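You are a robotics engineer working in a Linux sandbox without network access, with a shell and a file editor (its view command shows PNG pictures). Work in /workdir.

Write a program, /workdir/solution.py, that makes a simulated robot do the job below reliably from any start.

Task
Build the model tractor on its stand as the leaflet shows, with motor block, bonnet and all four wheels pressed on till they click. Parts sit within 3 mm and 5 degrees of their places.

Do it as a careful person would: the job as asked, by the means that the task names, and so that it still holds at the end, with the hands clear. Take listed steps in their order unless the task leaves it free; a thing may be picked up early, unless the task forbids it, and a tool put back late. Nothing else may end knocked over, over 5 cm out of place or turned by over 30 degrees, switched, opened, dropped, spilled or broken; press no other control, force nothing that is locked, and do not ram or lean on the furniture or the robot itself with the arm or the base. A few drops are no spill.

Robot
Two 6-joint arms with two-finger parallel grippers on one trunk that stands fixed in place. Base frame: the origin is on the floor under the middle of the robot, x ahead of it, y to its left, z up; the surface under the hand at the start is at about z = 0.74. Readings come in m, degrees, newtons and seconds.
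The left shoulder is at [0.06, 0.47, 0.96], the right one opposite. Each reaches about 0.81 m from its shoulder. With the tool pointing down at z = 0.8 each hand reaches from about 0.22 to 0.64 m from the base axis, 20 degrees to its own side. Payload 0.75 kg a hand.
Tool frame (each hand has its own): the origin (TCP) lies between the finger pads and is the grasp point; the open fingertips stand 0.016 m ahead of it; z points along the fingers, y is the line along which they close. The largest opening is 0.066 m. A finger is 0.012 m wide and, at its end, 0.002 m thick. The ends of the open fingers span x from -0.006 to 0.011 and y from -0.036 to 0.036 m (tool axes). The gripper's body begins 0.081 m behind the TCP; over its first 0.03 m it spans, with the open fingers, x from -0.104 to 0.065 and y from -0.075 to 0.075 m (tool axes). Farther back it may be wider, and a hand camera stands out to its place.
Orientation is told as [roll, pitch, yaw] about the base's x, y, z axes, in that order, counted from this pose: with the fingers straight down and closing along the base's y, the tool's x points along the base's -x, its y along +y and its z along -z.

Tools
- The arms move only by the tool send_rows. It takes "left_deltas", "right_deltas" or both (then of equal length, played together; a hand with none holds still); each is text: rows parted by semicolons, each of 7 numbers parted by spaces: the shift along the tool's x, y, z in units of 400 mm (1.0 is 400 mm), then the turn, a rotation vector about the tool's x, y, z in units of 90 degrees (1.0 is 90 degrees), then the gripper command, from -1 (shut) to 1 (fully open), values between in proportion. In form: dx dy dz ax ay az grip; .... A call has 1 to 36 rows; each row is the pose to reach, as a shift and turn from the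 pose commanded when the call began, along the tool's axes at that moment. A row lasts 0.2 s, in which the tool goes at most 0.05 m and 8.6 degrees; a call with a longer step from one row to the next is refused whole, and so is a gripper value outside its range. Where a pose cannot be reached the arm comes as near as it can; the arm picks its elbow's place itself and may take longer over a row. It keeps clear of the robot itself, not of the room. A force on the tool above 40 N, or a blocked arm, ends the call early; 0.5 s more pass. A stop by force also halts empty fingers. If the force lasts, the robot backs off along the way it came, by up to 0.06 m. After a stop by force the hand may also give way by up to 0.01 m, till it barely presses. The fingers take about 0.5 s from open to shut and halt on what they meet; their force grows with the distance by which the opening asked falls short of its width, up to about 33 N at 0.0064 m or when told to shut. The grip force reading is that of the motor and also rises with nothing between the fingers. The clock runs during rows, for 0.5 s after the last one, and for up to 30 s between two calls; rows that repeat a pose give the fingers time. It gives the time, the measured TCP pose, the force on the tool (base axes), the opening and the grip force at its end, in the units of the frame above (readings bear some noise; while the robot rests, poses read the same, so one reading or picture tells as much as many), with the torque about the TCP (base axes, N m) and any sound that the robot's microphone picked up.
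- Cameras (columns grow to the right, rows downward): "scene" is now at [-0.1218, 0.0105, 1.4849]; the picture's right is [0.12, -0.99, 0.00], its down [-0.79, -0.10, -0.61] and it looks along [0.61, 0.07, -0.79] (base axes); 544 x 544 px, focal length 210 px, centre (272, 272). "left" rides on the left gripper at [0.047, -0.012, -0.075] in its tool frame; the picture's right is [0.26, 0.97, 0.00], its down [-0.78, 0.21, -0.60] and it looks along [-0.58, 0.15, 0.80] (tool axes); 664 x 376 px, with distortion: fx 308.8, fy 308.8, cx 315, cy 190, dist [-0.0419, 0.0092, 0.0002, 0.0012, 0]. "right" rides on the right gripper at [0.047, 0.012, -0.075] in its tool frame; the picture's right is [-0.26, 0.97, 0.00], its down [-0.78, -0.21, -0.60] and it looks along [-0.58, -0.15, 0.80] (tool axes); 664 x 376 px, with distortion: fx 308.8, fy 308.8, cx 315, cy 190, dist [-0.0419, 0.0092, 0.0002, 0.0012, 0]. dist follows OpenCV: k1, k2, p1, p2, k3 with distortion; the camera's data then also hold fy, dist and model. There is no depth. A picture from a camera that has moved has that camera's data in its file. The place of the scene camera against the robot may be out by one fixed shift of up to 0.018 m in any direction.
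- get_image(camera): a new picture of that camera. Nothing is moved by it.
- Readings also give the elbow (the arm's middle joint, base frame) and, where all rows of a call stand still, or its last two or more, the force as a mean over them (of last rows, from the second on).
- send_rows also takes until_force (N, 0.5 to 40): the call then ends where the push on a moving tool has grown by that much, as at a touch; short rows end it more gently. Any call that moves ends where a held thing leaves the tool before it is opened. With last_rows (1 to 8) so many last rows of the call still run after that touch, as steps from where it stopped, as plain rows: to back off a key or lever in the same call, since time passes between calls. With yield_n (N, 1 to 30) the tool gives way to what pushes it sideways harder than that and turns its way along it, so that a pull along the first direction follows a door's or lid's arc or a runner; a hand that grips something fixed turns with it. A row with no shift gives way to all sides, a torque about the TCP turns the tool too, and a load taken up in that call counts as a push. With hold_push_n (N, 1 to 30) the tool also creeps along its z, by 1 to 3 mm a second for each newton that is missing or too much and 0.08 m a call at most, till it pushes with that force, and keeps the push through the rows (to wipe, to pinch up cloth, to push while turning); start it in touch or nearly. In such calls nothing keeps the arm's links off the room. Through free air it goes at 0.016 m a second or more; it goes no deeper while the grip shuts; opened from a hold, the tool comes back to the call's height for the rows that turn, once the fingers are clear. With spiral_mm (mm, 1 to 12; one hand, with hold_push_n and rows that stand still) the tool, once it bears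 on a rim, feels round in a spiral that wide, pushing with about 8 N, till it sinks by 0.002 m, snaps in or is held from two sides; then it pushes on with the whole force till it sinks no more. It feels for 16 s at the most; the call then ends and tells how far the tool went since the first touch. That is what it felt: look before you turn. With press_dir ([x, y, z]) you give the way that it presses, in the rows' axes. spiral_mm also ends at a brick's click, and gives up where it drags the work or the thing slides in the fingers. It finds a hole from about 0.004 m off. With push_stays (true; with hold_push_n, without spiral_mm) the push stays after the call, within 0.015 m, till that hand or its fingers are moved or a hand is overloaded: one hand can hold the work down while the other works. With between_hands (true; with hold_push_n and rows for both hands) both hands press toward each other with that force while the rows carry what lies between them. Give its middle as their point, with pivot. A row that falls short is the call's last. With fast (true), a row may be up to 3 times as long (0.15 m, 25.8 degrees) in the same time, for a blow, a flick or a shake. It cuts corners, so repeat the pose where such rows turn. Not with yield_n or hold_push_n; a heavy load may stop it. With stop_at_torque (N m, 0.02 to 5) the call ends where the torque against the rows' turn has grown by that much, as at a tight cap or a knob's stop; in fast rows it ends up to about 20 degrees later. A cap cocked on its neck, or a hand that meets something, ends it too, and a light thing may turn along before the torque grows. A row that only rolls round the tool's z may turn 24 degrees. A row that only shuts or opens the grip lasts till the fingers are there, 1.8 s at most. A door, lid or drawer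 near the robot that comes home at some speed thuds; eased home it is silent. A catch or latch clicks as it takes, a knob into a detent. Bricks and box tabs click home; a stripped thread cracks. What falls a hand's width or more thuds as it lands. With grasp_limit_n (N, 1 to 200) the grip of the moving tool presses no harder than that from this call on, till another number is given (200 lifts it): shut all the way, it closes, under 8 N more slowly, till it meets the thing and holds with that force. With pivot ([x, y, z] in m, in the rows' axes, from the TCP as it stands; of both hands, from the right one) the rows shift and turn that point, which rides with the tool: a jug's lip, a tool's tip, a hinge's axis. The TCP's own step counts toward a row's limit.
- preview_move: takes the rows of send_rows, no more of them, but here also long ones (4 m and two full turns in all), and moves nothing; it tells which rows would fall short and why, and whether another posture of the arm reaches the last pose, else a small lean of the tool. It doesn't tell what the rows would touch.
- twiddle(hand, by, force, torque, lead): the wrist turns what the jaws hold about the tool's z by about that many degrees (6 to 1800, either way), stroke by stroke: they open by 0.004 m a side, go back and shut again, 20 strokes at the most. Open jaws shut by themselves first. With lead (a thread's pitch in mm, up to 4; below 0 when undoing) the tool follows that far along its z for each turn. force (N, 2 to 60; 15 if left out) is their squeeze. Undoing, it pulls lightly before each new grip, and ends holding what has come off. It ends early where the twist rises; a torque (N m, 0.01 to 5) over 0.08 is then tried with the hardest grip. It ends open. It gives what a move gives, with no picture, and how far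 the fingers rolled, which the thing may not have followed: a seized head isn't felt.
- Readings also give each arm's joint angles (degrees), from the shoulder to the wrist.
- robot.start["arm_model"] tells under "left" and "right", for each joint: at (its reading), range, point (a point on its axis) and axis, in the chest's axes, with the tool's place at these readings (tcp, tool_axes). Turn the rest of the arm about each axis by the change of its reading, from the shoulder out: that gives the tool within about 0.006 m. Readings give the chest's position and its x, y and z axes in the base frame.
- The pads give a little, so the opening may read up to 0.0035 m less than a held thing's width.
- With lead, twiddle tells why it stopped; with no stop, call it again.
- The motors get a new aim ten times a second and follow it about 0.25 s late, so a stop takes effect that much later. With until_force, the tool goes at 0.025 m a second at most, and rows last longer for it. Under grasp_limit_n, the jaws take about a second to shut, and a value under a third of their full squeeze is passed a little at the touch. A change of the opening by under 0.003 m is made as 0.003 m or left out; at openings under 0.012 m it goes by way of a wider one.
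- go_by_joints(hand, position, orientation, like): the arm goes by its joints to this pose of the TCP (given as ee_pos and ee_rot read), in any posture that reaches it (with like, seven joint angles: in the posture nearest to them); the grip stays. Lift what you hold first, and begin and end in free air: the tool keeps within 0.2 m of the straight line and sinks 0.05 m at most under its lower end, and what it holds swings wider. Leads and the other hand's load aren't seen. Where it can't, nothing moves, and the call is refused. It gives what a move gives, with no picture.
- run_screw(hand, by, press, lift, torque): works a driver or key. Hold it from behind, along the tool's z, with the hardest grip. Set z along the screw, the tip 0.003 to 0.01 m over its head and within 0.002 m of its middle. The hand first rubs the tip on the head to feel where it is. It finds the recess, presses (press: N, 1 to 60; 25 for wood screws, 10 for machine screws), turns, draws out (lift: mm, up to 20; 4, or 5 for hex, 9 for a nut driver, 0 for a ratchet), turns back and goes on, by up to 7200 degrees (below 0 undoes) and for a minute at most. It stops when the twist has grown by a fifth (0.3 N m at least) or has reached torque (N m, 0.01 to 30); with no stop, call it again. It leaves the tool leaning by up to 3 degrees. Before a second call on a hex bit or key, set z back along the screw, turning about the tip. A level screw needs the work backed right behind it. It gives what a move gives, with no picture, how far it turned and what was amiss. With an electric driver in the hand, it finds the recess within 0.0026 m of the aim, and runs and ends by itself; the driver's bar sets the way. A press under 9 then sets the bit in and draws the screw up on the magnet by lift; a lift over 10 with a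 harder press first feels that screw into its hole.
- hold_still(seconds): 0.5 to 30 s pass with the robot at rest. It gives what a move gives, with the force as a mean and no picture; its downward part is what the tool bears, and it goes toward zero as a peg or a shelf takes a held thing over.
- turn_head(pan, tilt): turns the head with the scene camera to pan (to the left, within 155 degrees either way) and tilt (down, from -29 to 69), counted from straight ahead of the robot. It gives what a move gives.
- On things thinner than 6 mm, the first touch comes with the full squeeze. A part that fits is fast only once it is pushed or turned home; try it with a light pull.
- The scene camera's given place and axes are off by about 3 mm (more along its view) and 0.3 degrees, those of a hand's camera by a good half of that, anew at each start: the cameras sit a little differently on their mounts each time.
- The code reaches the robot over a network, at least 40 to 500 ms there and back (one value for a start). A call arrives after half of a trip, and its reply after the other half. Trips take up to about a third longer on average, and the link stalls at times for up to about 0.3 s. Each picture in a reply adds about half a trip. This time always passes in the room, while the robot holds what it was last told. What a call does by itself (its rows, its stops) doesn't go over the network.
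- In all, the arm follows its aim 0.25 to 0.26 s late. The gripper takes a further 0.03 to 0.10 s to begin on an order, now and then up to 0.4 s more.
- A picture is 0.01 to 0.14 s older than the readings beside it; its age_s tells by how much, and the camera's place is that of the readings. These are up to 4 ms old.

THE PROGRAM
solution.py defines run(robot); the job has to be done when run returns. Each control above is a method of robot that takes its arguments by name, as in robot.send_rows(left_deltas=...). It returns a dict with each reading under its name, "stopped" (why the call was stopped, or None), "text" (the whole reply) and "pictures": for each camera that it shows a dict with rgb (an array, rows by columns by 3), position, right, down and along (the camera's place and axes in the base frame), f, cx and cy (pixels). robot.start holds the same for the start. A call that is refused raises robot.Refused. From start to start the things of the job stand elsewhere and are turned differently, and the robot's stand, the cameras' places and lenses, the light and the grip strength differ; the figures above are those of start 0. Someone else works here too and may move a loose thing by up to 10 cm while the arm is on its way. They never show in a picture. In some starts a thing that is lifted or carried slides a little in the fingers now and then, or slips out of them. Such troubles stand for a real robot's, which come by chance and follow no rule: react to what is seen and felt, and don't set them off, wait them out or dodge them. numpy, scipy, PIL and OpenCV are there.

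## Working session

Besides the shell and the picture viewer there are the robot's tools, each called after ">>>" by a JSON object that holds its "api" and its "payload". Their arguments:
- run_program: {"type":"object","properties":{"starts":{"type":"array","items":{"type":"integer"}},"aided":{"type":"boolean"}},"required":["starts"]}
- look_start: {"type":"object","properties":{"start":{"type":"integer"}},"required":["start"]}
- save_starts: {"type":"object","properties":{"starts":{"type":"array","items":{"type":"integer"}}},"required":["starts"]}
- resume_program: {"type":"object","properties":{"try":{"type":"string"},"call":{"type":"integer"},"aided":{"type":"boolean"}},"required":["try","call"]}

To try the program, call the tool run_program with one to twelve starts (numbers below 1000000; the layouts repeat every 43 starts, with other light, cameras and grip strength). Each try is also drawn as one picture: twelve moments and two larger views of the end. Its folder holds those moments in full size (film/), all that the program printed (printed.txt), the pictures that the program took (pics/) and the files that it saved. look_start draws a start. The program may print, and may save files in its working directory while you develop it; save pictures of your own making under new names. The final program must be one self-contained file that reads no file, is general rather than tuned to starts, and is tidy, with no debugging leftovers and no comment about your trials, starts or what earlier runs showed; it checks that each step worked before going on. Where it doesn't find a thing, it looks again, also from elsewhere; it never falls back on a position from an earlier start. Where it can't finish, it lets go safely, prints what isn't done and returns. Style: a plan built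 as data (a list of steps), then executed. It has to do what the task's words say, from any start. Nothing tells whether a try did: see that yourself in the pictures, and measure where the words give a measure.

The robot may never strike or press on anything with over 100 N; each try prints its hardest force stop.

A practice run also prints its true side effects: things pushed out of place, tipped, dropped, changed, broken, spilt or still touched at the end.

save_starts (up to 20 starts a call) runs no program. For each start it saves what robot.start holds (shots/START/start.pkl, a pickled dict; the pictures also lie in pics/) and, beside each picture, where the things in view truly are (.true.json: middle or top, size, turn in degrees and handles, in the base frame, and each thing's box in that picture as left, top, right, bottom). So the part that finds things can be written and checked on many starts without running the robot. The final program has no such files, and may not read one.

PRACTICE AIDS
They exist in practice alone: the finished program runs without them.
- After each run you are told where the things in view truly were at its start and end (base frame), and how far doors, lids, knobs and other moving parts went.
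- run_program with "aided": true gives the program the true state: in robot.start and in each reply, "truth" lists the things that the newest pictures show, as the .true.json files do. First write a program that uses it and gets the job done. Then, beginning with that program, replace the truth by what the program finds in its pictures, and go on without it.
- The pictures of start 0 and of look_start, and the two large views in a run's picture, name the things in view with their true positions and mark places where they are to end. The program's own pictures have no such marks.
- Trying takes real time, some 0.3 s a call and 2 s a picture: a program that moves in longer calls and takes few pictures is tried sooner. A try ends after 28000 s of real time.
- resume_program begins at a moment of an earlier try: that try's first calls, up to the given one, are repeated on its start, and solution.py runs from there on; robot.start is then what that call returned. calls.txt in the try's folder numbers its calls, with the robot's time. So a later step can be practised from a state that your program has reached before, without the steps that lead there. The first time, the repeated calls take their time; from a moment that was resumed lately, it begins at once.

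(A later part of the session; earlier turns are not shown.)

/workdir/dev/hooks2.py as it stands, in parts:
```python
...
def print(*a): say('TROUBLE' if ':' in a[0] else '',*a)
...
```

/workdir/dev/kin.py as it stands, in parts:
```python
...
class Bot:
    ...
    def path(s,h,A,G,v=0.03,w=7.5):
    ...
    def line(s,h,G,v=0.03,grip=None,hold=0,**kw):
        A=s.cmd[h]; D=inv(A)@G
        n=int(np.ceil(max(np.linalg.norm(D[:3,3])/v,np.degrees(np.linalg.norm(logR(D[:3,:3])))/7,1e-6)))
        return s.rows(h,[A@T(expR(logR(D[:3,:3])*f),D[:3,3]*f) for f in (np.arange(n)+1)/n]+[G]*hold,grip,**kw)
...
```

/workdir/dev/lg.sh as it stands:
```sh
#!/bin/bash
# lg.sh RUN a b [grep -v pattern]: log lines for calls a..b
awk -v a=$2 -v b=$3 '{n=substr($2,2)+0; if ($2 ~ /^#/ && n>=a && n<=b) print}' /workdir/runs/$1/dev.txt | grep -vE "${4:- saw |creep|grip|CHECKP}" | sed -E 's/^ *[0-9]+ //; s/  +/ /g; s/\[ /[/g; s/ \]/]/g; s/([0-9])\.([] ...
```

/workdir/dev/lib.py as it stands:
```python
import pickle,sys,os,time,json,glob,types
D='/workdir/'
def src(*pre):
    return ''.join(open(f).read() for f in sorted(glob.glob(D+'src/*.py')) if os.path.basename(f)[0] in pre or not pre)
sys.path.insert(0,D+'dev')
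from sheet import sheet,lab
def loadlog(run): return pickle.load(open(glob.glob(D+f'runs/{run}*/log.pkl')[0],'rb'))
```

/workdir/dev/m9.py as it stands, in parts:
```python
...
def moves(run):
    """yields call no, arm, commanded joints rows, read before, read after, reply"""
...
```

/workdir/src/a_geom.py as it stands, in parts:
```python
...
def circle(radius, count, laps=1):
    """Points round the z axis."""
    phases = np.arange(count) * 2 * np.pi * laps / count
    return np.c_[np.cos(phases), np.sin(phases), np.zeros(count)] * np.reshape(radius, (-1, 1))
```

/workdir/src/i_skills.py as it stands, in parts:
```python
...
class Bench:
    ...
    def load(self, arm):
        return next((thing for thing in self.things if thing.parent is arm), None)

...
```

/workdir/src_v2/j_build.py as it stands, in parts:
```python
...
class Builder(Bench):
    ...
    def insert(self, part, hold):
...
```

```bash
cd /workdir; for s in 2 9 4; do echo S$s; grep -nE "brace|FITTING (front|rear)|f.press_home|f.push (9|12|15|18|21|24|27) |>>|TROUBLE fit the .* wheel|f.slide_on" runs/013_start$s/dev.txt | sed -E 's/^[0-9]+: *[0-9]+ //; s/  +/ /g; s/\[ /[/g; s/ \]/]/g; s/([0-9])\.([] ])/\1\2/g; s/array//g; s/, approached as far as the arm can//; s/\(the readings.*//' | awk '/FITTING rear/{p=1} p' | cut -c1-130 | head -$((s==4?8:48)); done
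```

```text
S2
#339 FITTING rear wheel right z [-0 0.01 -1] x [-1 0 0]
#351 f.slide_on True [0.1 -0.5 1.5] r[-0.1 1.3 0] F [-7 -8 0] 
#351 brace (([-61., -52., 8]), ([-0 , -0.5 , -0.87]))
#354 >> stopped in row 7 (right hand): the force on the tool passed its limit at 40 N 
#354 TROUBLE fit the left rear wheel: there is no free way for the hand
#356 >> stopped in row 6 (right hand): the force on the tool passed its limit at 40 N 
#387 FITTING rear wheel right z [0.03 -0 -1] x [-1 0 -0]
#400 TROUBLE fit the left rear wheel: the chassis is not where it was
#424 TROUBLE fit the left rear wheel: there is no way to take the rear wheel
#435 TROUBLE fit the right rear wheel: there is no way to take the rear wheel
#446 TROUBLE fit the right rear wheel: there is no way to take the rear wheel
#457 TROUBLE fit the right rear wheel: there is no way to take the rear wheel
#476 FITTING front wheel right z [0 0 -1] x [0.1 1 0]
#485 f.slide_on True [0.6 -0.5 1.8] r[-0.9 -0.3 -0.4] F [-5 -9 5] 
#485 brace (([58., -52., 8]), ([-0 , -0.5 , -0.87]))
#491 f.push 9 [1 -0.4 1.6] r[-0.9 -0.3 -0.5] F [-8 -21 4] 
#492 f.push 12 [1.1 -0.2 1.5] r[-0.9 -0.3 -0.5] F [-8 -26 6] 
#493 >> heard: snap
#493 f.push 15 [0.7 -0.2 0.5] r[-0.8 -0.2 -0.6] F [-11 -32 8] CLICK
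#495 f.press_home True [0.4 -0.3 0.8] r[-1 -0.4 -0.8] F [-3 -8 1] CLICK
#520 FITTING front wheel left z [-0 -0.01 -1] x [-0.1 -1 0]
#529 f.slide_on True [0.4 1.4 1.7] r[2.2 -0.1 0.5] F [-6 14 6] 
#529 brace (([92., 52., 8]), ([0 , 0.71, -0.71]))
#531 >> right hand out of reach: row 25 (row 25: the arm would meet the robot's body; short by 0.021 m and 1.0 degrees)
#533 >> stopped in row 7 (left hand): the force on the tool passed its limit at 40 N 
#533 TROUBLE fit the right front wheel: the hand was held up on its way
#535 >> stopped in row 5 (left hand): the force on the tool passed its limit at 40 N 
#546 TROUBLE fit the right front wheel: the hand was held up on its way
#602 TROUBLE fit the right front wheel: the front wheel is not to be seen
#633 f.slide_on True [-0 -1.2 -1.7] r[-0.5 0.2 -0.4] F [2 -4 5] 
#690 f.slide_on True [0.1 0.3 -1.5] r[0.6 0.2 1] F [2 -5 5] 
#755 f.slide_on True [6.7 10.2 0.4] r[0.8 0.5 -1.1] F [-1 2 1] 
#1009 >> stopped in row 20 (right hand): the held thing left the tool; the commanded pose is now the measured one
#1083 f.slide_on True [0.8 -0.3 -0.9] r[-0.2 0.1 -0.2] F [-2 -3 5] 
#1116 f.slide_on True [-1.1 0.6 -2.3] r[0 0.9 0.7] F [1 1 2] 
S9
#306 FITTING rear wheel right z [-0.01 -0.02 -1] x [-1 0.1 0]
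#314 >> right hand out of reach: row 6 (row 6: the arm would meet the other arm; short by 0.004 m and 0.0 degrees)
#315 >> right hand out of reach: row 1 (row 1: the arm would meet the other arm; short by 0.005 m and 1.0 degrees)
#316 >> right hand out of reach: row 1 (row 1: the arm would meet the other arm; short by 0.005 m and 1.0 degrees)
#317 >> right hand out of reach: row 2 (row 2: the arm would meet the other arm; short by 0.004 m and 0.0 degrees)
#318 f.slide_on True [0.9 -0 2.5] r[0.3 0 0.8] F [-6 -8 -0] 
#318 brace (([-61., -52., 8]), ([-0 , -0.5 , -0.87]))
#322 >> stopped in row 9 (right hand): the force on the tool passed its limit at 40 N 
#322 TROUBLE fit the left rear wheel: there is no free way for the hand
#324 >> stopped in row 6 (right hand): the force on the tool passed its limit at 40 N 
#343 FITTING rear wheel right z [-0.01 0 -1] x [1 -0.1 -0]
#346 TROUBLE fit the left rear wheel: the hand was held up on its way
#367 FITTING rear wheel right z [0.03 0.01 -1] x [-1 0.1 -0]
#380 TROUBLE fit the left rear wheel: the chassis is not where it was
#404 TROUBLE fit the right rear wheel: there is no way to take the rear wheel
#415 TROUBLE fit the right rear wheel: there is no way to take the rear wheel
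#426 TROUBLE fit the right rear wheel: there is no way to take the rear wheel
#445 FITTING front wheel right z [-0 0 -1] x [0.1 1 0]
#454 f.slide_on True [-0.4 1.2 1.9] r[0.4 -0.4 0.1] F [-3 -5 3] 
#454 brace (([33., -52., 8]), ([-0 , -0.5 , -0.87]))
#460 f.push 9 [-0.4 1.1 1.6] r[0.7 -0.3 0.1] F [-7 -22 4] 
#461 f.push 12 [-0.4 1.1 1.4] r[0.7 -0.4 0.1] F [-6 -22 6] 
#462 >> heard: snap
#462 f.push 15 [-0.1 1 0.2] r[0.5 -0.3 0.1] F [-5 -22 8] CLICK
#464 f.press_home True [0.1 0.9 0.2] r[0.7 -0.4 0.2] F [-3 -7 2] CLICK
#489 FITTING front wheel left z [0 -0.01 -1] x [-0.1 -1 0]
#498 f.slide_on True [0.3 0.7 1.8] r[0.5 0.5 0.1] F [-5 11 2] 
#498 brace (([92., 52., 8]), ([0 , 0.71, -0.71]))
#500 >> right hand out of reach: row 25 (row 25: the arm would meet the robot's body; short by 0.019 m and 1.0 degrees)
#508 TROUBLE fit the right front wheel: the hand was held up on its way
#532 FITTING front wheel left z [-0.02 -0.25 -0.97] x [0.1 1 -0.3]
#543 f.slide_on True [0.1 0 2.8] r[-0.6 -0.1 0.5] F [-6 11 2] 
#543 brace (([92., 52., 8]), ([0 , 0.71, -0.71]))
#545 >> right hand out of reach: row 25 (row 25: the arm would meet the robot's body; short by 0.018 m and 1.0 degrees)
#547 >> stopped in row 6 (left hand): the force on the tool passed its limit at 40 N 
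#547 TROUBLE fit the right front wheel: the hand was held up on its way
#579 FITTING front wheel left z [-0.06 -0.23 -0.97] x [-0.1 -1 0.2]
#591 f.slide_on True [3.4 -1.9 1.8] r[0.1 -0.8 0] F [-5 10 2] 
#591 brace (([8., 52., 8]), ([0 , 0.5 , -0.87]))
#597 f.push 9 [2.2 -3.2 1.4] r[0.1 -1.3 -0.2] F [-2 18 4] 
#598 f.push 12 [1.8 -3 1.1] r[0.3 -1.6 -0.3] F [-2 24 3] 
#599 f.push 15 [1.8 -3.3 0.4] r[0.5 -2 -0.5] F [-2 23 3] 
#600 f.push 18 [6 -1.4 -8.1] r[1.7 -2.1 -0.9] F [-3 24 1] 
#602 f.press_home False [5.8 -1.8 -7.9] r[1.5 -2.3 -0.9] F [-4 9 2] 
#615 TROUBLE fit the right front wheel: the chassis is not where it was
#638 >> heard: thud
#675 f.slide_on True [-0.7 -0 -1.3] r[0.1 0.1 -0.1] F [0 -1 7] 
#777 f.slide_on False [9.9 1 5.3] r[1.4 -20.4 -0.4] F [-4 6 5] 
S4
#318 FITTING rear wheel right z [0.05 0 -1] x [-0.9 0.4 -0]
#331 f.slide_on True [-1.2 -2.3 1.3] r[0.5 0.3 1.5] F [-5 -7 0] 
#331 brace (([-61., -52., 8]), ([-0 , -0.5 , -0.87]))
#334 >> stopped in row 10 (right hand): the arm was blocked; the commanded pose is now the measured one
#334 TROUBLE fit the left rear wheel: there is no free way for the hand
#369 FITTING rear wheel right z [0.01 0.01 -1] x [-0.9 0.4 -0]
#378 TROUBLE fit the left rear wheel: the hand was held up on its way
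#398 TROUBLE fit the left rear wheel: the rear wheel is no longer where it was
```

```bash
cd /workdir; X=" saw |creep|grip|CHECKP|ways|< pick [a-z]|refind"; dev/lg.sh 013_start9 678 790 "$X" 170; dev/lg.sh 013_start9 853 900 "$X" 170;  dev/lg.sh 013_start9 1018 1300 "$X|f.watch" 170 | head -50
```

```text
#678 < sits True ballast@[249 -44 804] tilt1 yaw-180 TRUE[0 -1 -2] tilt1 yaw179
#678 ===== 11 fit the seat
#688 < inspect True seat@[545 139 766] tilt3 yaw-96 TRUE[0 -3 -0] tilt0 yaw-97
#688 < pick Hold(66 left w27 tcp[534 138 776] z[0.5 -0.01 -0.86] x[0.9 -0.1 0.5] inpart z[0 0.5 -0.9] y[1 -0 -0] p[-0 -11 27])
#695 < pick seat@[545 138 766] tilt2 yaw-96
#697 FITTING seat left z [-0 -0.49 -0.87] x [0 -0.9 0.5]
#700 f.watch True [-1.1 -6.9 9.2] r[-1.1 -0.7 0.6] F [2 -2 3] 
#704 f.push 3 2.0 [1.2 -1.7 7] r[-0.5 0.1 -0.6] F [-7 7 1] 
#705 f.push 3 3.5 [-2.5 -2.9 6.8] r[-0.2 -0 -0.1] F [-3 6 3] 
#706 f.push 3 5.0 [2.2 1.5 7.2] r[-0.1 0.1 -0.6] F [-0 1 2] 
#706 f.engage False [2.2 1.5 7.2] r[-0.1 0.1 -0.6] F [-0 1 2] 
#708 f.watch True [3.9 2.1 21.4] r[-0.1 -0.7 -0.5] F [0 -1 -5] 
#710 f.witness True [2.3 1.7 25.7] r[-0.9 0.1 -0.5] F [2 -2 -4] 
#714 f.push 3 2.0 [0.7 -1 6.8] r[0.1 -0.6 -0.4] F [-2 3 2] 
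#715 f.push 3 3.5 [0.5 -0.9 6.5] r[0.3 -0.6 -0.4] F [-4 3 0] 
#716 f.push 3 5.0 [0.1 -2.1 5.9] r[-0 -0.3 -0.4] F [4 -4 1] 
#716 f.engage False [0.1 -2.1 5.9] r[-0 -0.3 -0.4] F [4 -4 1] 
#718 f.watch True [0.1 0.1 20] r[5.6 2.5 -0.3] F [-0 -1 -7] 
#720 f.witness True [-0.9 0.5 23.3] r[5.7 2.8 -0.6] F [-1 0 -5] 
#724 f.push 3 2.0 [0.2 -0.6 7] r[-0.2 -0 -0.3] F [6 -7 -1] 
#725 f.push 3 3.5 [-0.9 -2.8 7.8] r[-0.4 -0 -0.3] F [6 -6 -0] 
#726 f.push 3 5.0 [1.8 -1.4 8.5] r[-0.4 -0 -0.5] F [2 -1 -0] 
#726 f.engage False [1.8 -1.4 8.5] r[-0.4 -0 -0.5] F [2 -1 -0] 
#727 < stop Hold(91 left w28 tcp[411 152 776] z[-0.42 -0.03 -0.91] x[-0.9 -0.2 0.4] inpart z[0 0.4 -0.9] y[1 0 0.1] p[-1 -11 27])
#735 < put seat@[401 151 765] tilt0 yaw100
#735 TROUBLE fit the seat: the seat does not go on
#749 < inspect True seat@[400 151 766] tilt2 yaw100 TRUE[1 -1 -0] tilt0 yaw99
#749 < pick Hold(34 left w30 tcp[400 154 776] z[0.1 -0.52 -0.85] x[-0.1 0.8 -0.5] inpart z[-0.5 0 -0.9] y[0 -1 0] p[1 -0 27])
#755 < pick seat@[400 149 766] tilt2 yaw100
#757 FITTING seat left z [0.54 0 -0.84] x [-0.8 -0 -0.5]
#759 f.watch True [3.4 -6.3 10.9] r[-1.4 -1.2 -0.5] F [1 -3 2] 
#763 f.push 3 2.0 [1.8 -0.6 7.7] r[-0 -0.2 0.1] F [0 1 -1] 
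#764 f.push 3 3.5 [2 -0.8 7.8] r[-0.4 -0.1 0] F [-3 11 2] 
#765 f.push 3 5.0 [2.6 1.8 8.6] r[-0 -0 -0.1] F [-1 2 2] 
#765 f.engage False [2.6 1.8 8.6] r[-0 -0 -0.1] F [-1 2 2] 
#767 f.watch True [3.4 2.4 18.4] r[-0.3 -0.4 -0.2] F [1 -2 -5] 
#767 f.witness [3.4 2.4 18.4] r[-0.3 -0.4 -0.2] F [1 -2 -5] 
#771 f.push 3 2.0 [0.4 0.4 7.8] r[0.4 -0.4 0.3] F [-0 -4 3] 
#772 f.push 3 3.5 [1 0.6 8.8] r[0.4 -0.3 0.2] F [2 -4 3] 
#773 f.push 3 5.0 [1.3 0.1 3.8] r[0.1 -0.3 -0] F [3 -8 0] 
#773 f.engage True [1.3 0.1 3.8] r[0.1 -0.3 -0] F [3 -8 0] 
#775 f.push 4 1.0 [0.9 0.8 0.8] r[0.1 -0.2 -0.2] F [0 -6 11] 
#777 f.watch True [9.9 1 5.3] r[1.4 -20.4 -0.4] F [-4 6 5] 
#777 f.slide_on False [9.9 1 5.3] r[1.4 -20.4 -0.4] F [-4 6 5] 
#779 f.watch True [3.8 2.6 15.4] r[2.3 -7.1 -1.9] F [1 -1 -5] 
#781 f.witness True [2.9 3.2 17.6] r[2.5 -6.8 -1.8] F [1 -2 -5] 
#785 f.push 3 2.0 [3 0.7 10.4] r[-0.3 -0.5 -0.1] F [0 -4 0] 
#786 f.push 3 3.5 [2.9 1.7 10.9] r[0.1 -0.4 -0.1] F [1 -3 -1] 
#787 f.push 3 5.0 [-2.8 -3.5 10.6] r[-0.3 -0.2 0.6] F [1 -0 0] 
#787 f.engage False [-2.8 -3.5 10.6] r[-0.3 -0.2 0.6] F [1 -0 0] 
#788 < stop Hold(97 left w30 tcp[400 152 776] z[-0.06 -0.64 -0.77] x[0.1 0.8 -0.6] inpart z[-0.6 -0.1 -0.8] y[0 -1 0] p[1 0 27])
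#853 FAILED fit the seat
#853 ===== 12 fit the left mudguard
#862 < inspect True mudguard@[365 -288 768] tilt1 yaw121 TRUE[-1 -2 -2] tilt0 yaw120
#862 < pick Hold(15 right w18 tcp[358 -289 793] z[-0.01 -0 -1] x[0.5 -0.9 -0] inpart z[-0 -0 -1] y[0 1 0] p[3 16 43])
#868 < pick mudguard@[365 -288 768] tilt0 yaw121
#870 FITTING mudguard right z [0 -0.03 -1] x [1 0 0]
#872 f.watch True [1.6 2.1 12.9] r[0.7 -1 -0.3] F [-7 -9 -0] 
#876 f.push 3 2.0 [0.2 -1.4 7.9] r[-0 0.2 -0.1] F [2 2 2] 
#877 f.push 3 3.5 [1.4 -2.6 4] r[-0 0 0] F [1 2 2] 
#877 f.engage True [1.4 -2.6 4] r[-0 0 0] F [1 2 2] 
#879 f.push 4 1.0 [1.1 -2.6 0.7] r[-0.2 0.2 -0.2] F [5 4 13] 
#881 f.watch True [0.2 -2.7 1.2] r[-0.3 0.5 -0.2] F [-2 -3 4] 
#881 f.slide_on True [0.2 -2.7 1.2] r[-0.3 0.5 -0.2] F [-2 -3 4] 
#887 < sits True mudguard@[395 -75 839] tilt3 yaw-179 TRUE[0 -1 -2] tilt1 yaw-179
#887 ===== 13 fit the right mudguard
#893 < inspect False mudguard@[357 243 765] tilt1 yaw-71 TRUE[38 -319 72] tilt1 yaw-179
#1018 FAILED fit the right mudguard
#1018 ===== 14 fit the roll bar
#1022 < inspect False roll bar@[405 -181 788] tilt0 yaw1 TRUE[-35 -53 -35] tilt92 yaw-134
#1030 < spot True roll bar@[373 -231 754] tilt91 yaw112
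#1039 < inspect True roll bar@[371 -231 753] tilt93 yaw1 TRUE[-1 -3 -0] tilt92 yaw-134
#1039 < pick NOHOLD
#1039 TROUBLE fit the roll bar: there is no way to take the roll bar
#1050 < inspect True roll bar@[372 -231 754] tilt93 yaw178 TRUE[-2 -3 -1] tilt92 yaw-134
#1050 < pick NOHOLD
#1050 TROUBLE fit the roll bar: there is no way to take the roll bar
#1061 < inspect True roll bar@[371 -231 753] tilt93 yaw179 TRUE[-1 -3 -0] tilt92 yaw-134
#1061 < pick NOHOLD
#1061 TROUBLE fit the roll bar: there is no way to take the roll bar
#1063 FAILED fit the roll bar
#1063 ===== 15 fit the steering wheel
#1072 < inspect True steering wheel@[689 -176 749] tilt1 yaw5 TRUE[-1 -6 -1] tilt0 yaw72
#1072 < pick Hold(33 right w33 tcp[683 -178 766] z[0.66 0.24 -0.71] x[-0.7 -0.2 -0.7] inpart z[-0.7 0 -0.7] y[-0 -1 0] p[6 -0 25])
#1078 < pick steering wheel@[691 -178 749] tilt0 yaw5
#1080 FITTING steering wheel right z [0.34 0.04 -0.94] x [-0.9 -0 -0.3]
#1086 f.push 3 2.0 [-1.7 -0.2 5.1] r[-0.6 0.2 -0.1] F [-2 -5 1] 
#1087 f.push 3 3.5 [-1.7 -3.1 -0.2] r[-1.1 0.2 -0.1] F [-0 -1 -1] 
#1087 f.engage True [-1.7 -3.1 -0.2] r[-1.1 0.2 -0.1] F [-0 -1 -1] 
#1089 f.push 4 1.0 [-0.9 -0.1 -1.4] r[-0 -0.3 0.3] F [6 7 7] 
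#1091 f.slide_on True [-1 0.3 -1.4] r[0.1 -0.2 0.3] F [-2 -1 1] 
#1094 < sits True steering wheel@[365 -40 862] tilt24 yaw-15 TRUE[-1 -3 0] tilt24 yaw52
#1094 ===== 16 fit the air cleaner
#1104 < inspect True air cleaner@[517 -258 760] tilt0 yaw-1 TRUE[-1 -4 -0] tilt0 yaw-165
#1104 < pick Hold(0 right w16 tcp[514 -258 778] z[-0.01 -0 -1] x[1 -0 -0] inpart z[0 0 -1] y[0 -1 0] p[-3 0 28])
#1110 < pick air cleaner@[517 -258 760] tilt0 yaw-1
#1112 FITTING air cleaner right z [-0 0.01 -1] x [-0.7 -0.7 -0]
#1118 f.push 3 2.0 [-1.8 0.5 6.2] r[-0.1 0.4 -0.2] F [-3 -4 3] 
#1119 f.push 3 3.5 [0.2 -1.7 4.7] r[0 0 -0.1] F [-1 -2 4] 
#1119 f.engage True [0.2 -1.7 4.7] r[0 0 -0.1] F [-1 -2 4] 
#1121 f.push 4 1.0 [0.1 -1.3 -1.8] r[-0.1 0.6 -0.4] F [-4 -5 7] 
#1123 f.slide_on True [0.1 -1.3 -2] r[-0.2 -0.6 -0.7] F [3 6 9] 
#1126 < sits True air cleaner@[318 -37 859] tilt2 yaw-133 TRUE[-1 -2 0] tilt1 yaw61
#1126 ===== 17 fit the exhaust
#1135 < inspect True exhaust@[629 -192 756] tilt88 yaw29 TRUE[-1 -6 -1] tilt90 yaw-63
#1135 < pick Hold(114 right w12 tcp[617 -188 771] z[0.61 -0.22 -0.76] x[0.2 -0.9 0.4] inpart z[0.9 0 -0.5] y[0 1 0] p[-17 -0 33])
#1141 < pick exhaust@[630 -193 757] tilt88 yaw29
#1143 FITTING exhaust right z [-0.46 0.73 -0.51] x [0.3 -0.4 -0.9]
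#1144 >> heard: thud | stopped in row 12 (right hand): the held thing left the tool; the commanded pose is now the measured one
#1144 TROUBLE fit the exhaust: the exhaust slipped out of the fingers
#1148 NOT SEEN right chassis
#1150 NOT SEEN right chassis
#1160 < spot True exhaust@[745 -172 754] tilt98 yaw-172
#1163 TROUBLE fit the exhaust: the hand was held up on its way
#1166 NOT SEEN right chassis
#1168 NOT SEEN right chassis
#1171 TROUBLE fit the exhaust: the hand was held up on its way
```

```bash
cd /workdir; X=" saw |creep|CHECKP|ways|< pick [a-z]|refind|f\.(push|watch|slide)|grip 66|grip [1-9]"; dev/lg.sh 013_start4 190 302 "$X" 170
```

```text
#190 FITTING grille left z [0 -0 -1] x [0.4 0.9 -0]
#199 f.engage False [-2 -4 7.9] r[-0 -0.1 0] F [-0 -0 0] 
#201 f.witness [-5.5 -3.3 26] r[-0.4 0.3 -0] F [3 -6 -2] 
#205 f.engage True [0.4 -0.1 2] r[0 0.1 0.1] F [1 -3 -0] 
#212 < sits True grille@[310 50 820] tilt1 yaw157 TRUE[-2 2 1] tilt0 yaw156
#212 ===== 4 fit the dash
#222 < inspect True dash@[466 339 771] tilt0 yaw101 TRUE[-2 2 0] tilt0 yaw101
#222 < pick Hold(13 left w30 tcp[466 338 784] z[0 0.01 -1] x[-0.2 1 0] inpart z[-0 0 -1] y[-0 -1 0] p[-3 0 35])
#228 TROUBLE fit the dash: the fingers did not get round the dash
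#240 < inspect True dash@[466 339 771] tilt1 yaw101 TRUE[-2 2 0] tilt0 yaw101
#240 < pick Hold(12 left w30 tcp[466 338 784] z[0.01 0.01 -1] x[-0.2 1 0] inpart z[-0 0 -1] y[-0 -1 0] p[-3 -0 35])
#246 grip 0 gap 29.2 28.2
#246 < pick dash@[466 339 770] tilt1 yaw101
#248 FITTING dash left z [0.01 0 -1] x [-0.9 0.4 -0]
#256 f.engage True [0.8 -0 3.8] r[-0.2 -0 -0.1] F [-8 11 -2] 
#263 < sits True dash@[390 15 842] tilt0 yaw157 TRUE[-5 3 0] tilt0 yaw157
#263 ===== 5 fit the bonnet
#272 < inspect True bonnet@[624 -249 767] tilt0 yaw98 TRUE[-1 2 -7] tilt0 yaw98
#272 < pick NOHOLD
#272 TROUBLE fit the bonnet: there is no way to take the bonnet
#285 < inspect True bonnet@[624 -249 767] tilt1 yaw98 TRUE[-1 2 -7] tilt0 yaw98
#285 < pick NOHOLD
#285 TROUBLE fit the bonnet: there is no way to take the bonnet
#297 < inspect True bonnet@[624 -249 767] tilt0 yaw98 TRUE[-1 2 -7] tilt0 yaw98
#297 < pick NOHOLD
#297 TROUBLE fit the bonnet: there is no way to take the bonnet
#300 FAILED fit the bonnet
#300 ===== 6 fit the left rear wheel
```

```bash
cd /workdir; grep -l "spiral_mm\|hold_push" dev/*.py src_v*/*; grep -n "spiral_mm\|hold_push" dev/*.py | cut -c1-200 | head; grep -hi "spiral\|first touch\|hold_push" runs/01[012]*/dev.txt | cut -c1-400 | head -12; python3 - <<'E'
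import re,glob
for f in sorted(glob.glob('/workdir/runs/013*/dev.txt')):
    name=None;n=0;cre=''
    for l in open(f):
        m=re.search(r'FITTING (.*) (left|right) z (\[.*?\])',l)
        if m: name=(m[1],m[2][0],m[3]); n=0
        if 'creep' in l: cre=l.split('creep')[1].strip()
        if 'f.push 3' in l: n+=1
        if 'f.engage' in l:
            ok='True' in l; print(f[-14:-8],*name,'circ',n,ok,'creep',cre,end=' ' if ok else '\n'); n=0
        if 'f.push 4' in l: print(l.split('1.0')[1].split('r')[0],end='')
        if 'f.slide_on' in l: print(re.search(r'\[.*?\]',l)[0])
E
```

```text
dev/e4.py
dev/e4.py:31:    b.rows('left',[b.cmd['left']]*15,hold_push_n=15); note('push',h)
start2 motor block l [-0.   -0.02 -1.  ] circ 2 True creep [-0.7 -1.4  0.9] 0.2   [-0.1  0.1  1.1] [ 0.1 -0.   1.5]
start2 grille l [ 0.02 -0.01 -1.  ] circ 2 True creep [-1.3  0.6 -0.4] 0.4   [ 0.5  0.6 -0.5] [-0.5 -0.1 -0.5]
start2 dash l [ 0.25 -0.01 -0.97] circ 3 True creep [ 1.5 -0.2  3.9] 0.7   [ 3.1 -0.1  0.5] [2.6 0.9 1.5]
start2 bonnet r [ 0.01  0.01 -1.  ] circ 2 True creep [-0.1  0.1 -0.9] 0.4   [ 0.9 -0.8  1.4] [ 0.  -0.5  1.6]
start2 rear wheel r [-0.    0.01 -1.  ] circ 0 True creep [-1.3  0.9 -0.4] 0.2   [-0.3 -0.   1.8] [ 0.1 -0.5  1.5]
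start2 front wheel r [ 0.  0. -1.] circ 0 True creep [-0.8 -1.2 -0.8] 0.1   [ 0.3 -0.   2.1] [ 0.6 -0.5  1.8]
start2 front wheel l [-0.   -0.01 -1.  ] circ 0 True creep [ 0.5  0.9 -0.3] 0.3   [-0.2  1.6  2.2] [0.4 1.4 1.7]
start2 ballast l [-0.02  0.01 -1.  ] circ 1 True creep [ 1.3 -1.9  1.9] 0.6   [ 0.2 -0.7 -1.3] [-0.  -1.2 -1.7]
start2 seat l [ 0.25 -0.09 -0.96] circ 1 True creep [1.3 0.  1.6] 0.3   [ 0.4 -0.9 -1.5] [ 0.1  0.3 -1.5]
start2 mudguard l [ 0.47 -0.15 -0.87] circ 3 False creep [-2.7  2.  -0.6] 0.4
start2 mudguard l [ 0.47 -0.15 -0.87] circ 3 True creep [1.4 1.8 0.3] 0.3   [ 6.4 10.1  0.6] [ 6.7 10.2  0.4]
start2 steering wheel r [-0.14  0.15 -0.98] circ 0 True creep [-0.6  0.8  0.3] 0.2   [ 0.7  0.2 -0.8] [ 0.8 -0.3 -0.9]
start2 air cleaner r [-0.01  0.   -1.  ] circ 3 True creep [ 0.6 -0.8 -0.3] 0.4   [-1.2 -0.1 -1.8] [-1.1  0.6 -2.3]
start3 motor block l [-0.11 -0.69 -0.71] circ 3 False creep [ 0.6 -0.3  0.4] 0.3
start3 motor block l [-0.11 -0.69 -0.71] circ 3 False creep [ 0.2 -0.7  3.5] 0.5
start3 motor block l [-0.11 -0.69 -0.71] circ 3 False creep [0.2 0.  1. ] 0.3
start3 grille l [-0.07 -0.51 -0.86] circ 0 True creep [ 1.1  0.3 -0.4] 0.1   [-0.5 -0.3 -0.8] [-1.  -0.2 -0.7]
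start3 dash l [ 0.26 -0.04 -0.97] circ 0 True creep [ 0.4  1.4 -1.3] 0.6   [ 1.5  0.2 -2. ] [ 0.7  0.3 -0.8]
start3 bonnet r [-0.    0.03 -1.  ] circ 0 True creep [2.1 0.  4.6] 0.6   [ 1.6 -0.6 -0.1] [ 0.4 -0.5 -1. ]
start3 bonnet r [-0.    0.03 -1.  ] circ 0 True creep [0.8 0.2 1.5] 0.2   [-0.6 -0.4 -0.1] [ 0.2 -0.9 -0.6]
start3 bonnet r [-0.    0.03 -1.  ] circ 3 False creep [ 1.2  3.1 13.8] 1.2
start3 bonnet r [-0.52  0.09 -0.85] circ 0 True creep [-0.2 -0.1 -0.7] 0.3   [-0.1 -0.4 -0. ] [-0.4 -0.7 -0.3]
start3 bonnet r [-0.52  0.09 -0.85] circ 3 False creep [ 2.1  1.5 13.7] 1.9
start3 bonnet r [-0.52  0.09 -0.85] circ 3 False creep [ 0.9  1.6 11.9] 1.4
start3 rear wheel l [-0.    0.02 -1.  ] circ 0 True creep [ 2.2 -0.3  0.1] 0.3   [1.4 0.4 1.3] [ 0.5 -0.   0.5]
start4 motor block l [ 0.    0.01 -1.  ] circ 3 False creep [-0.2 -0.4  0.8] 0.2
start4 motor block l [ 0.    0.01 -1.  ] circ 0 True creep [ 0.1 -0.2  2.5] 0.7   [0.1 0.5 2. ] [-0.2  0.1  1.7]
start4 grille l [ 0. -0. -1.] circ 3 False creep [-0.4 -1.3 -0.6] 0.2
start4 grille l [ 0. -0. -1.] circ 1 True creep [-2.8  0.1 -3.2] 0.5   [-0.1  0.6  0.3] [-0.5  0.2  0. ]
start4 dash l [ 0.01  0.   -1.  ] circ 3 True creep [0.4 0.3 1.9] 0.3   [ 0.7 -0.1 -1. ] [ 0.4 -0.  -1.3]
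start4 rear wheel r [ 0.05  0.   -1.  ] circ 2 True creep [-0.6 -0.2  0.3] 0.3   [-4.6 -1.   2.5] [-1.2 -2.3  1.3]
start9 motor block l [-0.02  0.   -1.  ] circ 2 True creep [ 0.9 -1.1  0.3] 0.3   [ 0.8 -0.3  1.4] [0.3 0.1 1.2]
start9 grille l [-0.01 -0.01 -1.  ] circ 1 True creep [ 1.1 -1.3  0.2] 0.3   [ 0.8 -0.6 -0. ] [ 0.2 -0.3  0.1]
start9 dash l [ 0.   -0.01 -1.  ] circ 1 True creep [ 0.6 -0.4  2.2] 0.1   [ 1.5 -0.2  0.4] [ 0.8 -0.4  0.6]
start9 bonnet r [ 0.26 -0.06 -0.97] circ 3 False creep [1.1 1.  3.2] 0.5
start9 bonnet r [ 0.26 -0.06 -0.97] circ 3 False creep [ 0.9 -0.4  1.8] 0.2
start9 bonnet r [ 0.26 -0.06 -0.97] circ 3 False creep [-0.4  0.2  1.5] 0.3
start9 bonnet r [ 0.01 -0.02 -1.  ] circ 3 True creep [0.6 0.4 2.3] 0.3   [1.9 0.4 1.5] [ 1.4 -0.5  2.1]
start9 rear wheel r [-0.01 -0.02 -1.  ] circ 0 True creep [0.6 0.5 0. ] 0.1   [0.1 0.  3. ] [ 0.9 -0.   2.5]
start9 front wheel r [-0.  0. -1.] circ 0 True creep [ 0.7 -0.6 -0.7] 0.2   [-0.   1.   2.2] [-0.4  1.2  1.9]
start9 front wheel l [ 0.   -0.01 -1.  ] circ 0 True creep [ 0.8  0.2 -0.6] 0.2   [0.1 0.2 0.7] [0.3 0.7 1.8]
start9 front wheel l [-0.02 -0.25 -0.97] circ 2 True creep [-0.5 -1.  -0.5] 0.2   [ 1.6 -0.2  1.1] [0.1 0.  2.8]
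start9 front wheel l [-0.06 -0.23 -0.97] circ 3 True creep [ 0.2 -0.4 -0. ] 0.4   [ 3.4 -1.7  1.6] [ 3.4 -1.9  1.8]
start9 ballast l [ 0.01  0.02 -1.  ] circ 1 True creep [ 1.6 -0.3  1.3] 0.2   [-0.9  0.4 -2.2] [-0.7 -0.  -1.3]
start9 seat l [-0.   -0.49 -0.87] circ 3 False creep [ 1.1 -1.5  3. ] 0.4
start9 seat l [-0.   -0.49 -0.87] circ 3 False creep [-0.6  0.1 -0.5] 0.3
start9 seat l [-0.   -0.49 -0.87] circ 3 False creep [-0.6 -0.1 -0. ] 0.3
start9 seat l [ 0.54  0.   -0.84] circ 3 False creep [1.8 0.2 1.9] 0.2
start9 seat l [ 0.54  0.   -0.84] circ 3 True creep [-1.6 -0.2  1.3] 0.2   [0.9 0.8 0.8] [9.9 1.  5.3]
start9 seat l [ 0.54  0.   -0.84] circ 3 False creep [ 0.3  3.3 -0.5] 0.5
start9 seat l [ 0.53  0.   -0.85] circ 1 True creep [0.8 0.8 0.2] 0.2   [0.8 0.2 0.7] [9.4 1.  4.9]
start9 seat l [ 0.53  0.   -0.85] circ 3 False creep [ 0.1 -1.2  0.9] 0.5
start9 mudguard r [ 0.   -0.03 -1.  ] circ 2 True creep [0.1 0.6 2.1] 0.3   [ 1.1 -2.6  0.7] [ 0.2 -2.7  1.2]
start9 steering wheel r [ 0.34  0.04 -0.94] circ 2 True creep [-0.7  1.1  0.4] 0.3   [-0.9 -0.1 -1.4] [-1.   0.3 -1.4]
start9 air cleaner r [-0.    0.01 -1.  ] circ 2 True creep [-0.3  0.5  1.6] 0.1   [ 0.1 -1.3 -1.8] [ 0.1 -1.3 -2. ]
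```

```bash
cd /workdir; cat dev/m9.py; ls -la /tmp/moves.pkl; grep -h -A1 "push" runs/010*/dev.txt | cut -c1-300 | head -8
```

```text
import sys; sys.path.insert(0,'/workdir/dev')
from lib import *
exec(src()); np.set_printoptions(precision=1,suppress=True,linewidth=170)
def moves(run):
    """yields call no, arm, commanded joints rows, read before, read after, reply"""
    s=int(run.split('start')[1]); L=loadlog(run); start=pickle.load(open(f'/workdir/shots/{s%43}/start.pkl','rb')); B=Belief()
    arms={n:Arm(n,start,B) for n in('left','right')}; aim={n:a.aim for n,a in arms.items()}; read={n:a.read for n,a in arms.items()}; ok={n:True for n in arms}
    for i,(name,kw,rep) in enumerate(L['calls'],1):
        if name=='get_image': continue
        for n,a in arms.items():
            now=a.angles(read_tool(rep,n))
            if name=='go_by_joints' and kw['hand']==n:
                aim[n]=read_tool({n+'_ee_pos':kw['position'],n+'_ee_rot':kw['orientation']},n); ok[n]=True
            elif n+'_deltas' in kw:
                rows=np.array([r.split() for r in kw[n+'_deltas'].split(';')],float)
                aims=[aim[n]]+[aim[n]@twist(r[:6]*([400]*3+[np.pi/2]*3)) for r in rows]
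                if rep['stopped'] or 'out of reach' in rep['text']: ok[n]=False
                yield i,a,a.angles(np.array(aims)),read[n],now,rep,ok[n]
                aim[n]=aims[-1] if ok[n] else read_tool(rep,n)
            read[n]=now
if __name__=='__main__':
    data=[(run,i,a.name,q,r0,r1,rep[a.name+'_finger_gap']) for run in sys.argv[1:] for i,a,q,r0,r1,rep,ok in moves(run) if ok]
    pickle.dump(data,open('/tmp/moves.pkl','wb')); print(len(data))
-rw-r--r-- 1 agent agent 2120518 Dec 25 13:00 /tmp/moves.pkl
  337 #146 p50   push start [ 0.08 -0.53 12.27] [ 0.  -0.   0.1] F [-0.3 -1.3  2.3] gap 27.6
  338 #147 p50   push 7.0 [0.66 0.43 8.01] [-0.2  0.1 -0.3] F [-2.9  4.7  5.9] gap 27.6
  339 #148 p50   push 4.0 [0.56 0.49 7.8 ] [-0.5  0.3 -0.5] F [-6.1 10.7 10.6] gap 27.6
  341 #149 p50   push 0 [0.34 0.58 7.3 ] [-0.9  0.7 -0.9] F [-7.8 10.4 14.7] gap 27.6
  342 #150 p50   push -2 [0.23 0.57 7.19] [-1.1  0.9 -0.9] F [-8.3 12.6 16.8] gap 27.6
  343 #151 p50   push -5 [1.08 0.42 3.81] [-0.9  0.9 -0.5] F [-9.  13.1 16.1] gap 27.8
  344 #152 p50   push -8 [1.02 0.49 3.51] [-0.9  1.  -0.6] F [-13.1  17.9  20.7] gap 27.6
  345 #153 p50   push -11 [0.96 0.55 3.41] [-1.   1.1 -0.6] F [-13.2  16.1  22.8] gap 27.6
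```

```bash
cd /workdir; export OMP_NUM_THREADS=1 OPENBLAS_NUM_THREADS=1; cat > dev/m10.py <<'E'
import pickle,numpy as np,cv2,sys
sys.path.insert(0,'/workdir/dev')
data=pickle.load(open('/tmp/moves.pkl','rb'))
# lag vs last-segment signed length & speed, for joints 1,2 and others
im=np.full((900,1800,3),255,np.uint8)
for j in range(6):
    ox,oy=(j%3)*600+300,(j//3)*450+225
    cv2.line(im,(ox-280,oy),(ox+280,oy),(0,0,0)); cv2.line(im,(ox,oy-210),(ox,oy+210),(0,0,0))
    ky=100 if j in(1,2) else 300
    for t in(-1,1): cv2.line(im,(ox-280,oy+t*100),(ox+280,oy+t*100),(220,220,220))
    for run,i,n,q,r0,r1,gap in data:
        q=np.degrees(q); d=np.diff(q[:,j]); mv=np.flatnonzero(abs(np.diff(q,axis=0)).max(1)>1e-4)
        if len(mv)<3 or abs(q[-1]-q[0]).max()<8: continue
        last=d[mv[-1]]
        lag=q[-1,j]-np.degrees(r1[j])
        x=np.sign(last)*np.sqrt(abs(last))*80
        col={'2':(255,0,0),'3':(0,160,0),'4':(0,0,255),'9':(200,0,200)}[run[-1]]
        cv2.circle(im,(int(ox+np.clip(x,-290,290)),int(oy-np.clip(lag*ky,-220,220))),2,col,-1 if n=='left' else 1)
cv2.imwrite('/workdir/v/m.png',im)
E
python3 dev/m10.py
```

```text
(no output)
```

View /workdir/v/m.png

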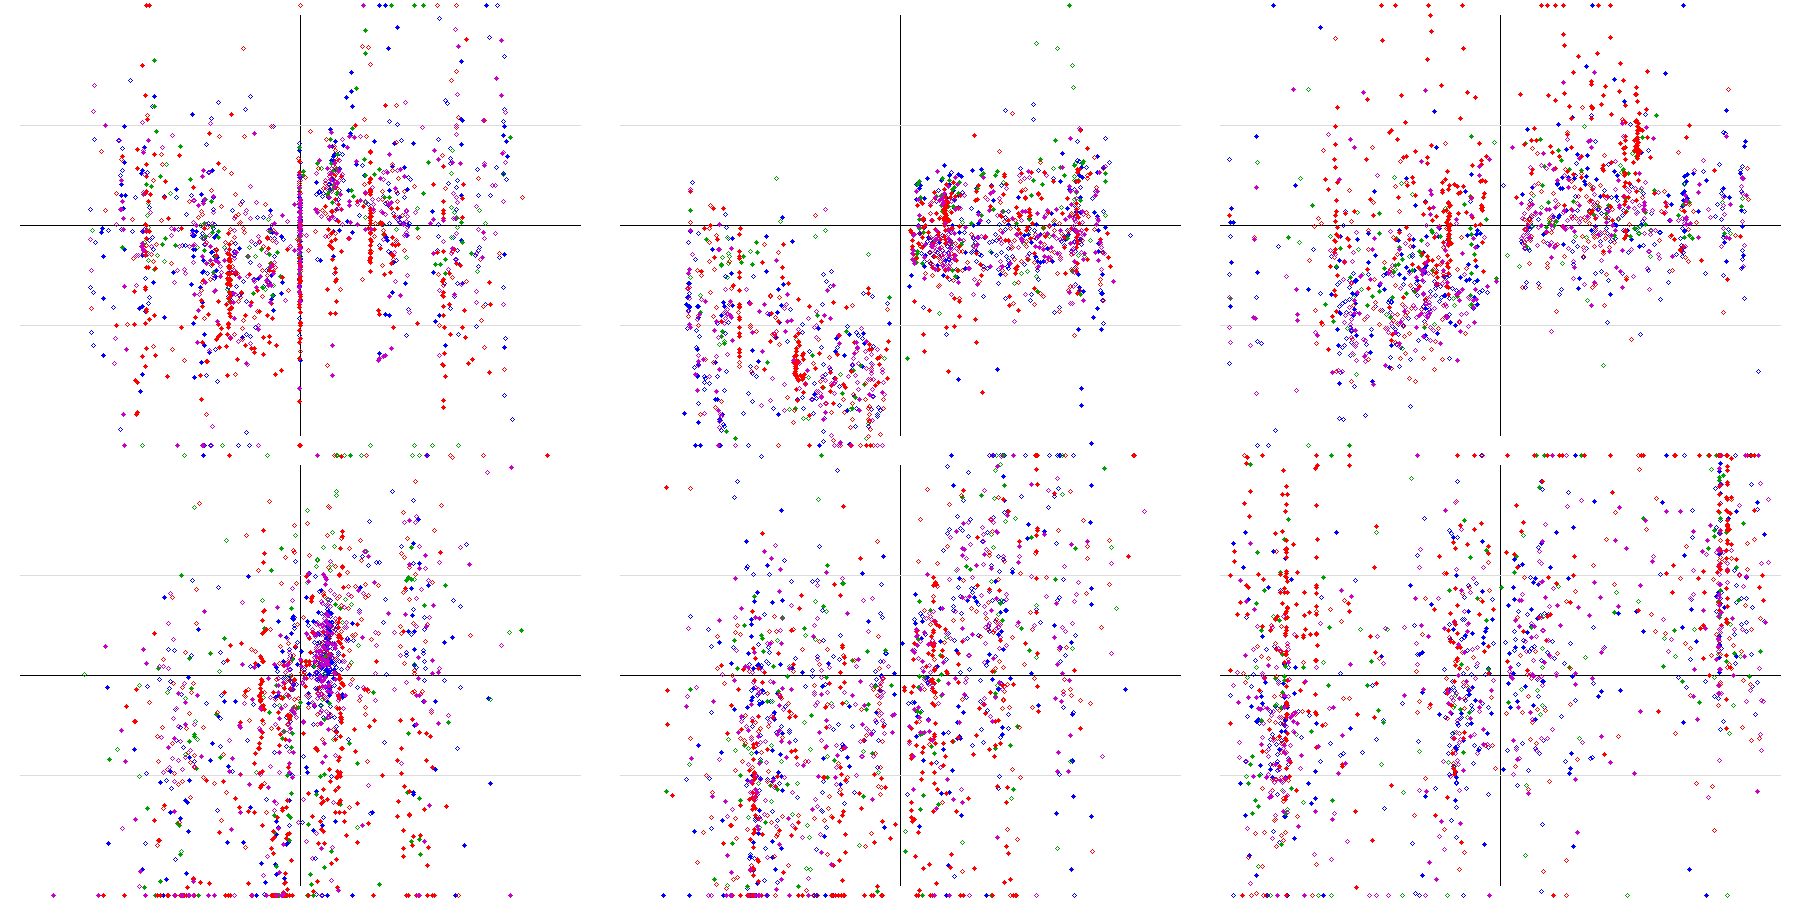

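```bash
cd /workdir; export OMP_NUM_THREADS=1 OPENBLAS_NUM_THREADS=1; cat > dev/m11.py <<'E'
import pickle,numpy as np,cv2,sys
data=pickle.load(open('/tmp/moves.pkl','rb'))
im=np.full((1200,1800,3),255,np.uint8)
for r,(RUN,N) in enumerate((('2','left'),('9','right'))):
  for j in range(3):
    pts=[]
    for run,i,n,q,r0,r1,gap in data:
        if run[-1]!=RUN or n!=N: continue
        q=np.degrees(q); d=np.diff(q[:,j]); mv=np.flatnonzero(abs(np.diff(q,axis=0)).max(1)>1e-4)
        if len(mv)<3 or abs(q[-1]-q[0]).max()<5: continue
        s=np.sign(d[mv[-1]]); 
        k=mv[-1]
        while k>0 and np.sign(d[k-1])==s: k-=1
        if abs(q[-1,j]-q[k,j])<2.5: continue
        pts.append((i,q[-1,j],s,q[-1,j]-np.degrees(r1[j])))
    pts=np.array(pts)
    for c in (0,1):
        ox,oy=j*600+20,(r*2+c)*300+150
        x=pts[:,c]; x=(x-x.min())/np.ptp(x)*560
        cv2.line(im,(ox,oy),(ox+560,oy),(0,0,0)); cv2.putText(im,f'{RUN}{N} j{j} {"time angle".split()[c]} {pts[:,c].min():.0f}..{pts[:,c].max():.0f}',(ox,oy-130),0,.5,(0,0,0))
        for xx,(i,a,s,l) in zip(x,pts): cv2.circle(im,(int(ox+xx),int(oy-np.clip(l*(250 if j==0 else 65),-145,145))),3,(0,0,255) if s>0 else (255,0,0),-1)
cv2.imwrite('/workdir/v/m.png',im)
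E
python3 dev/m11.py
```

```text
(no output)
```

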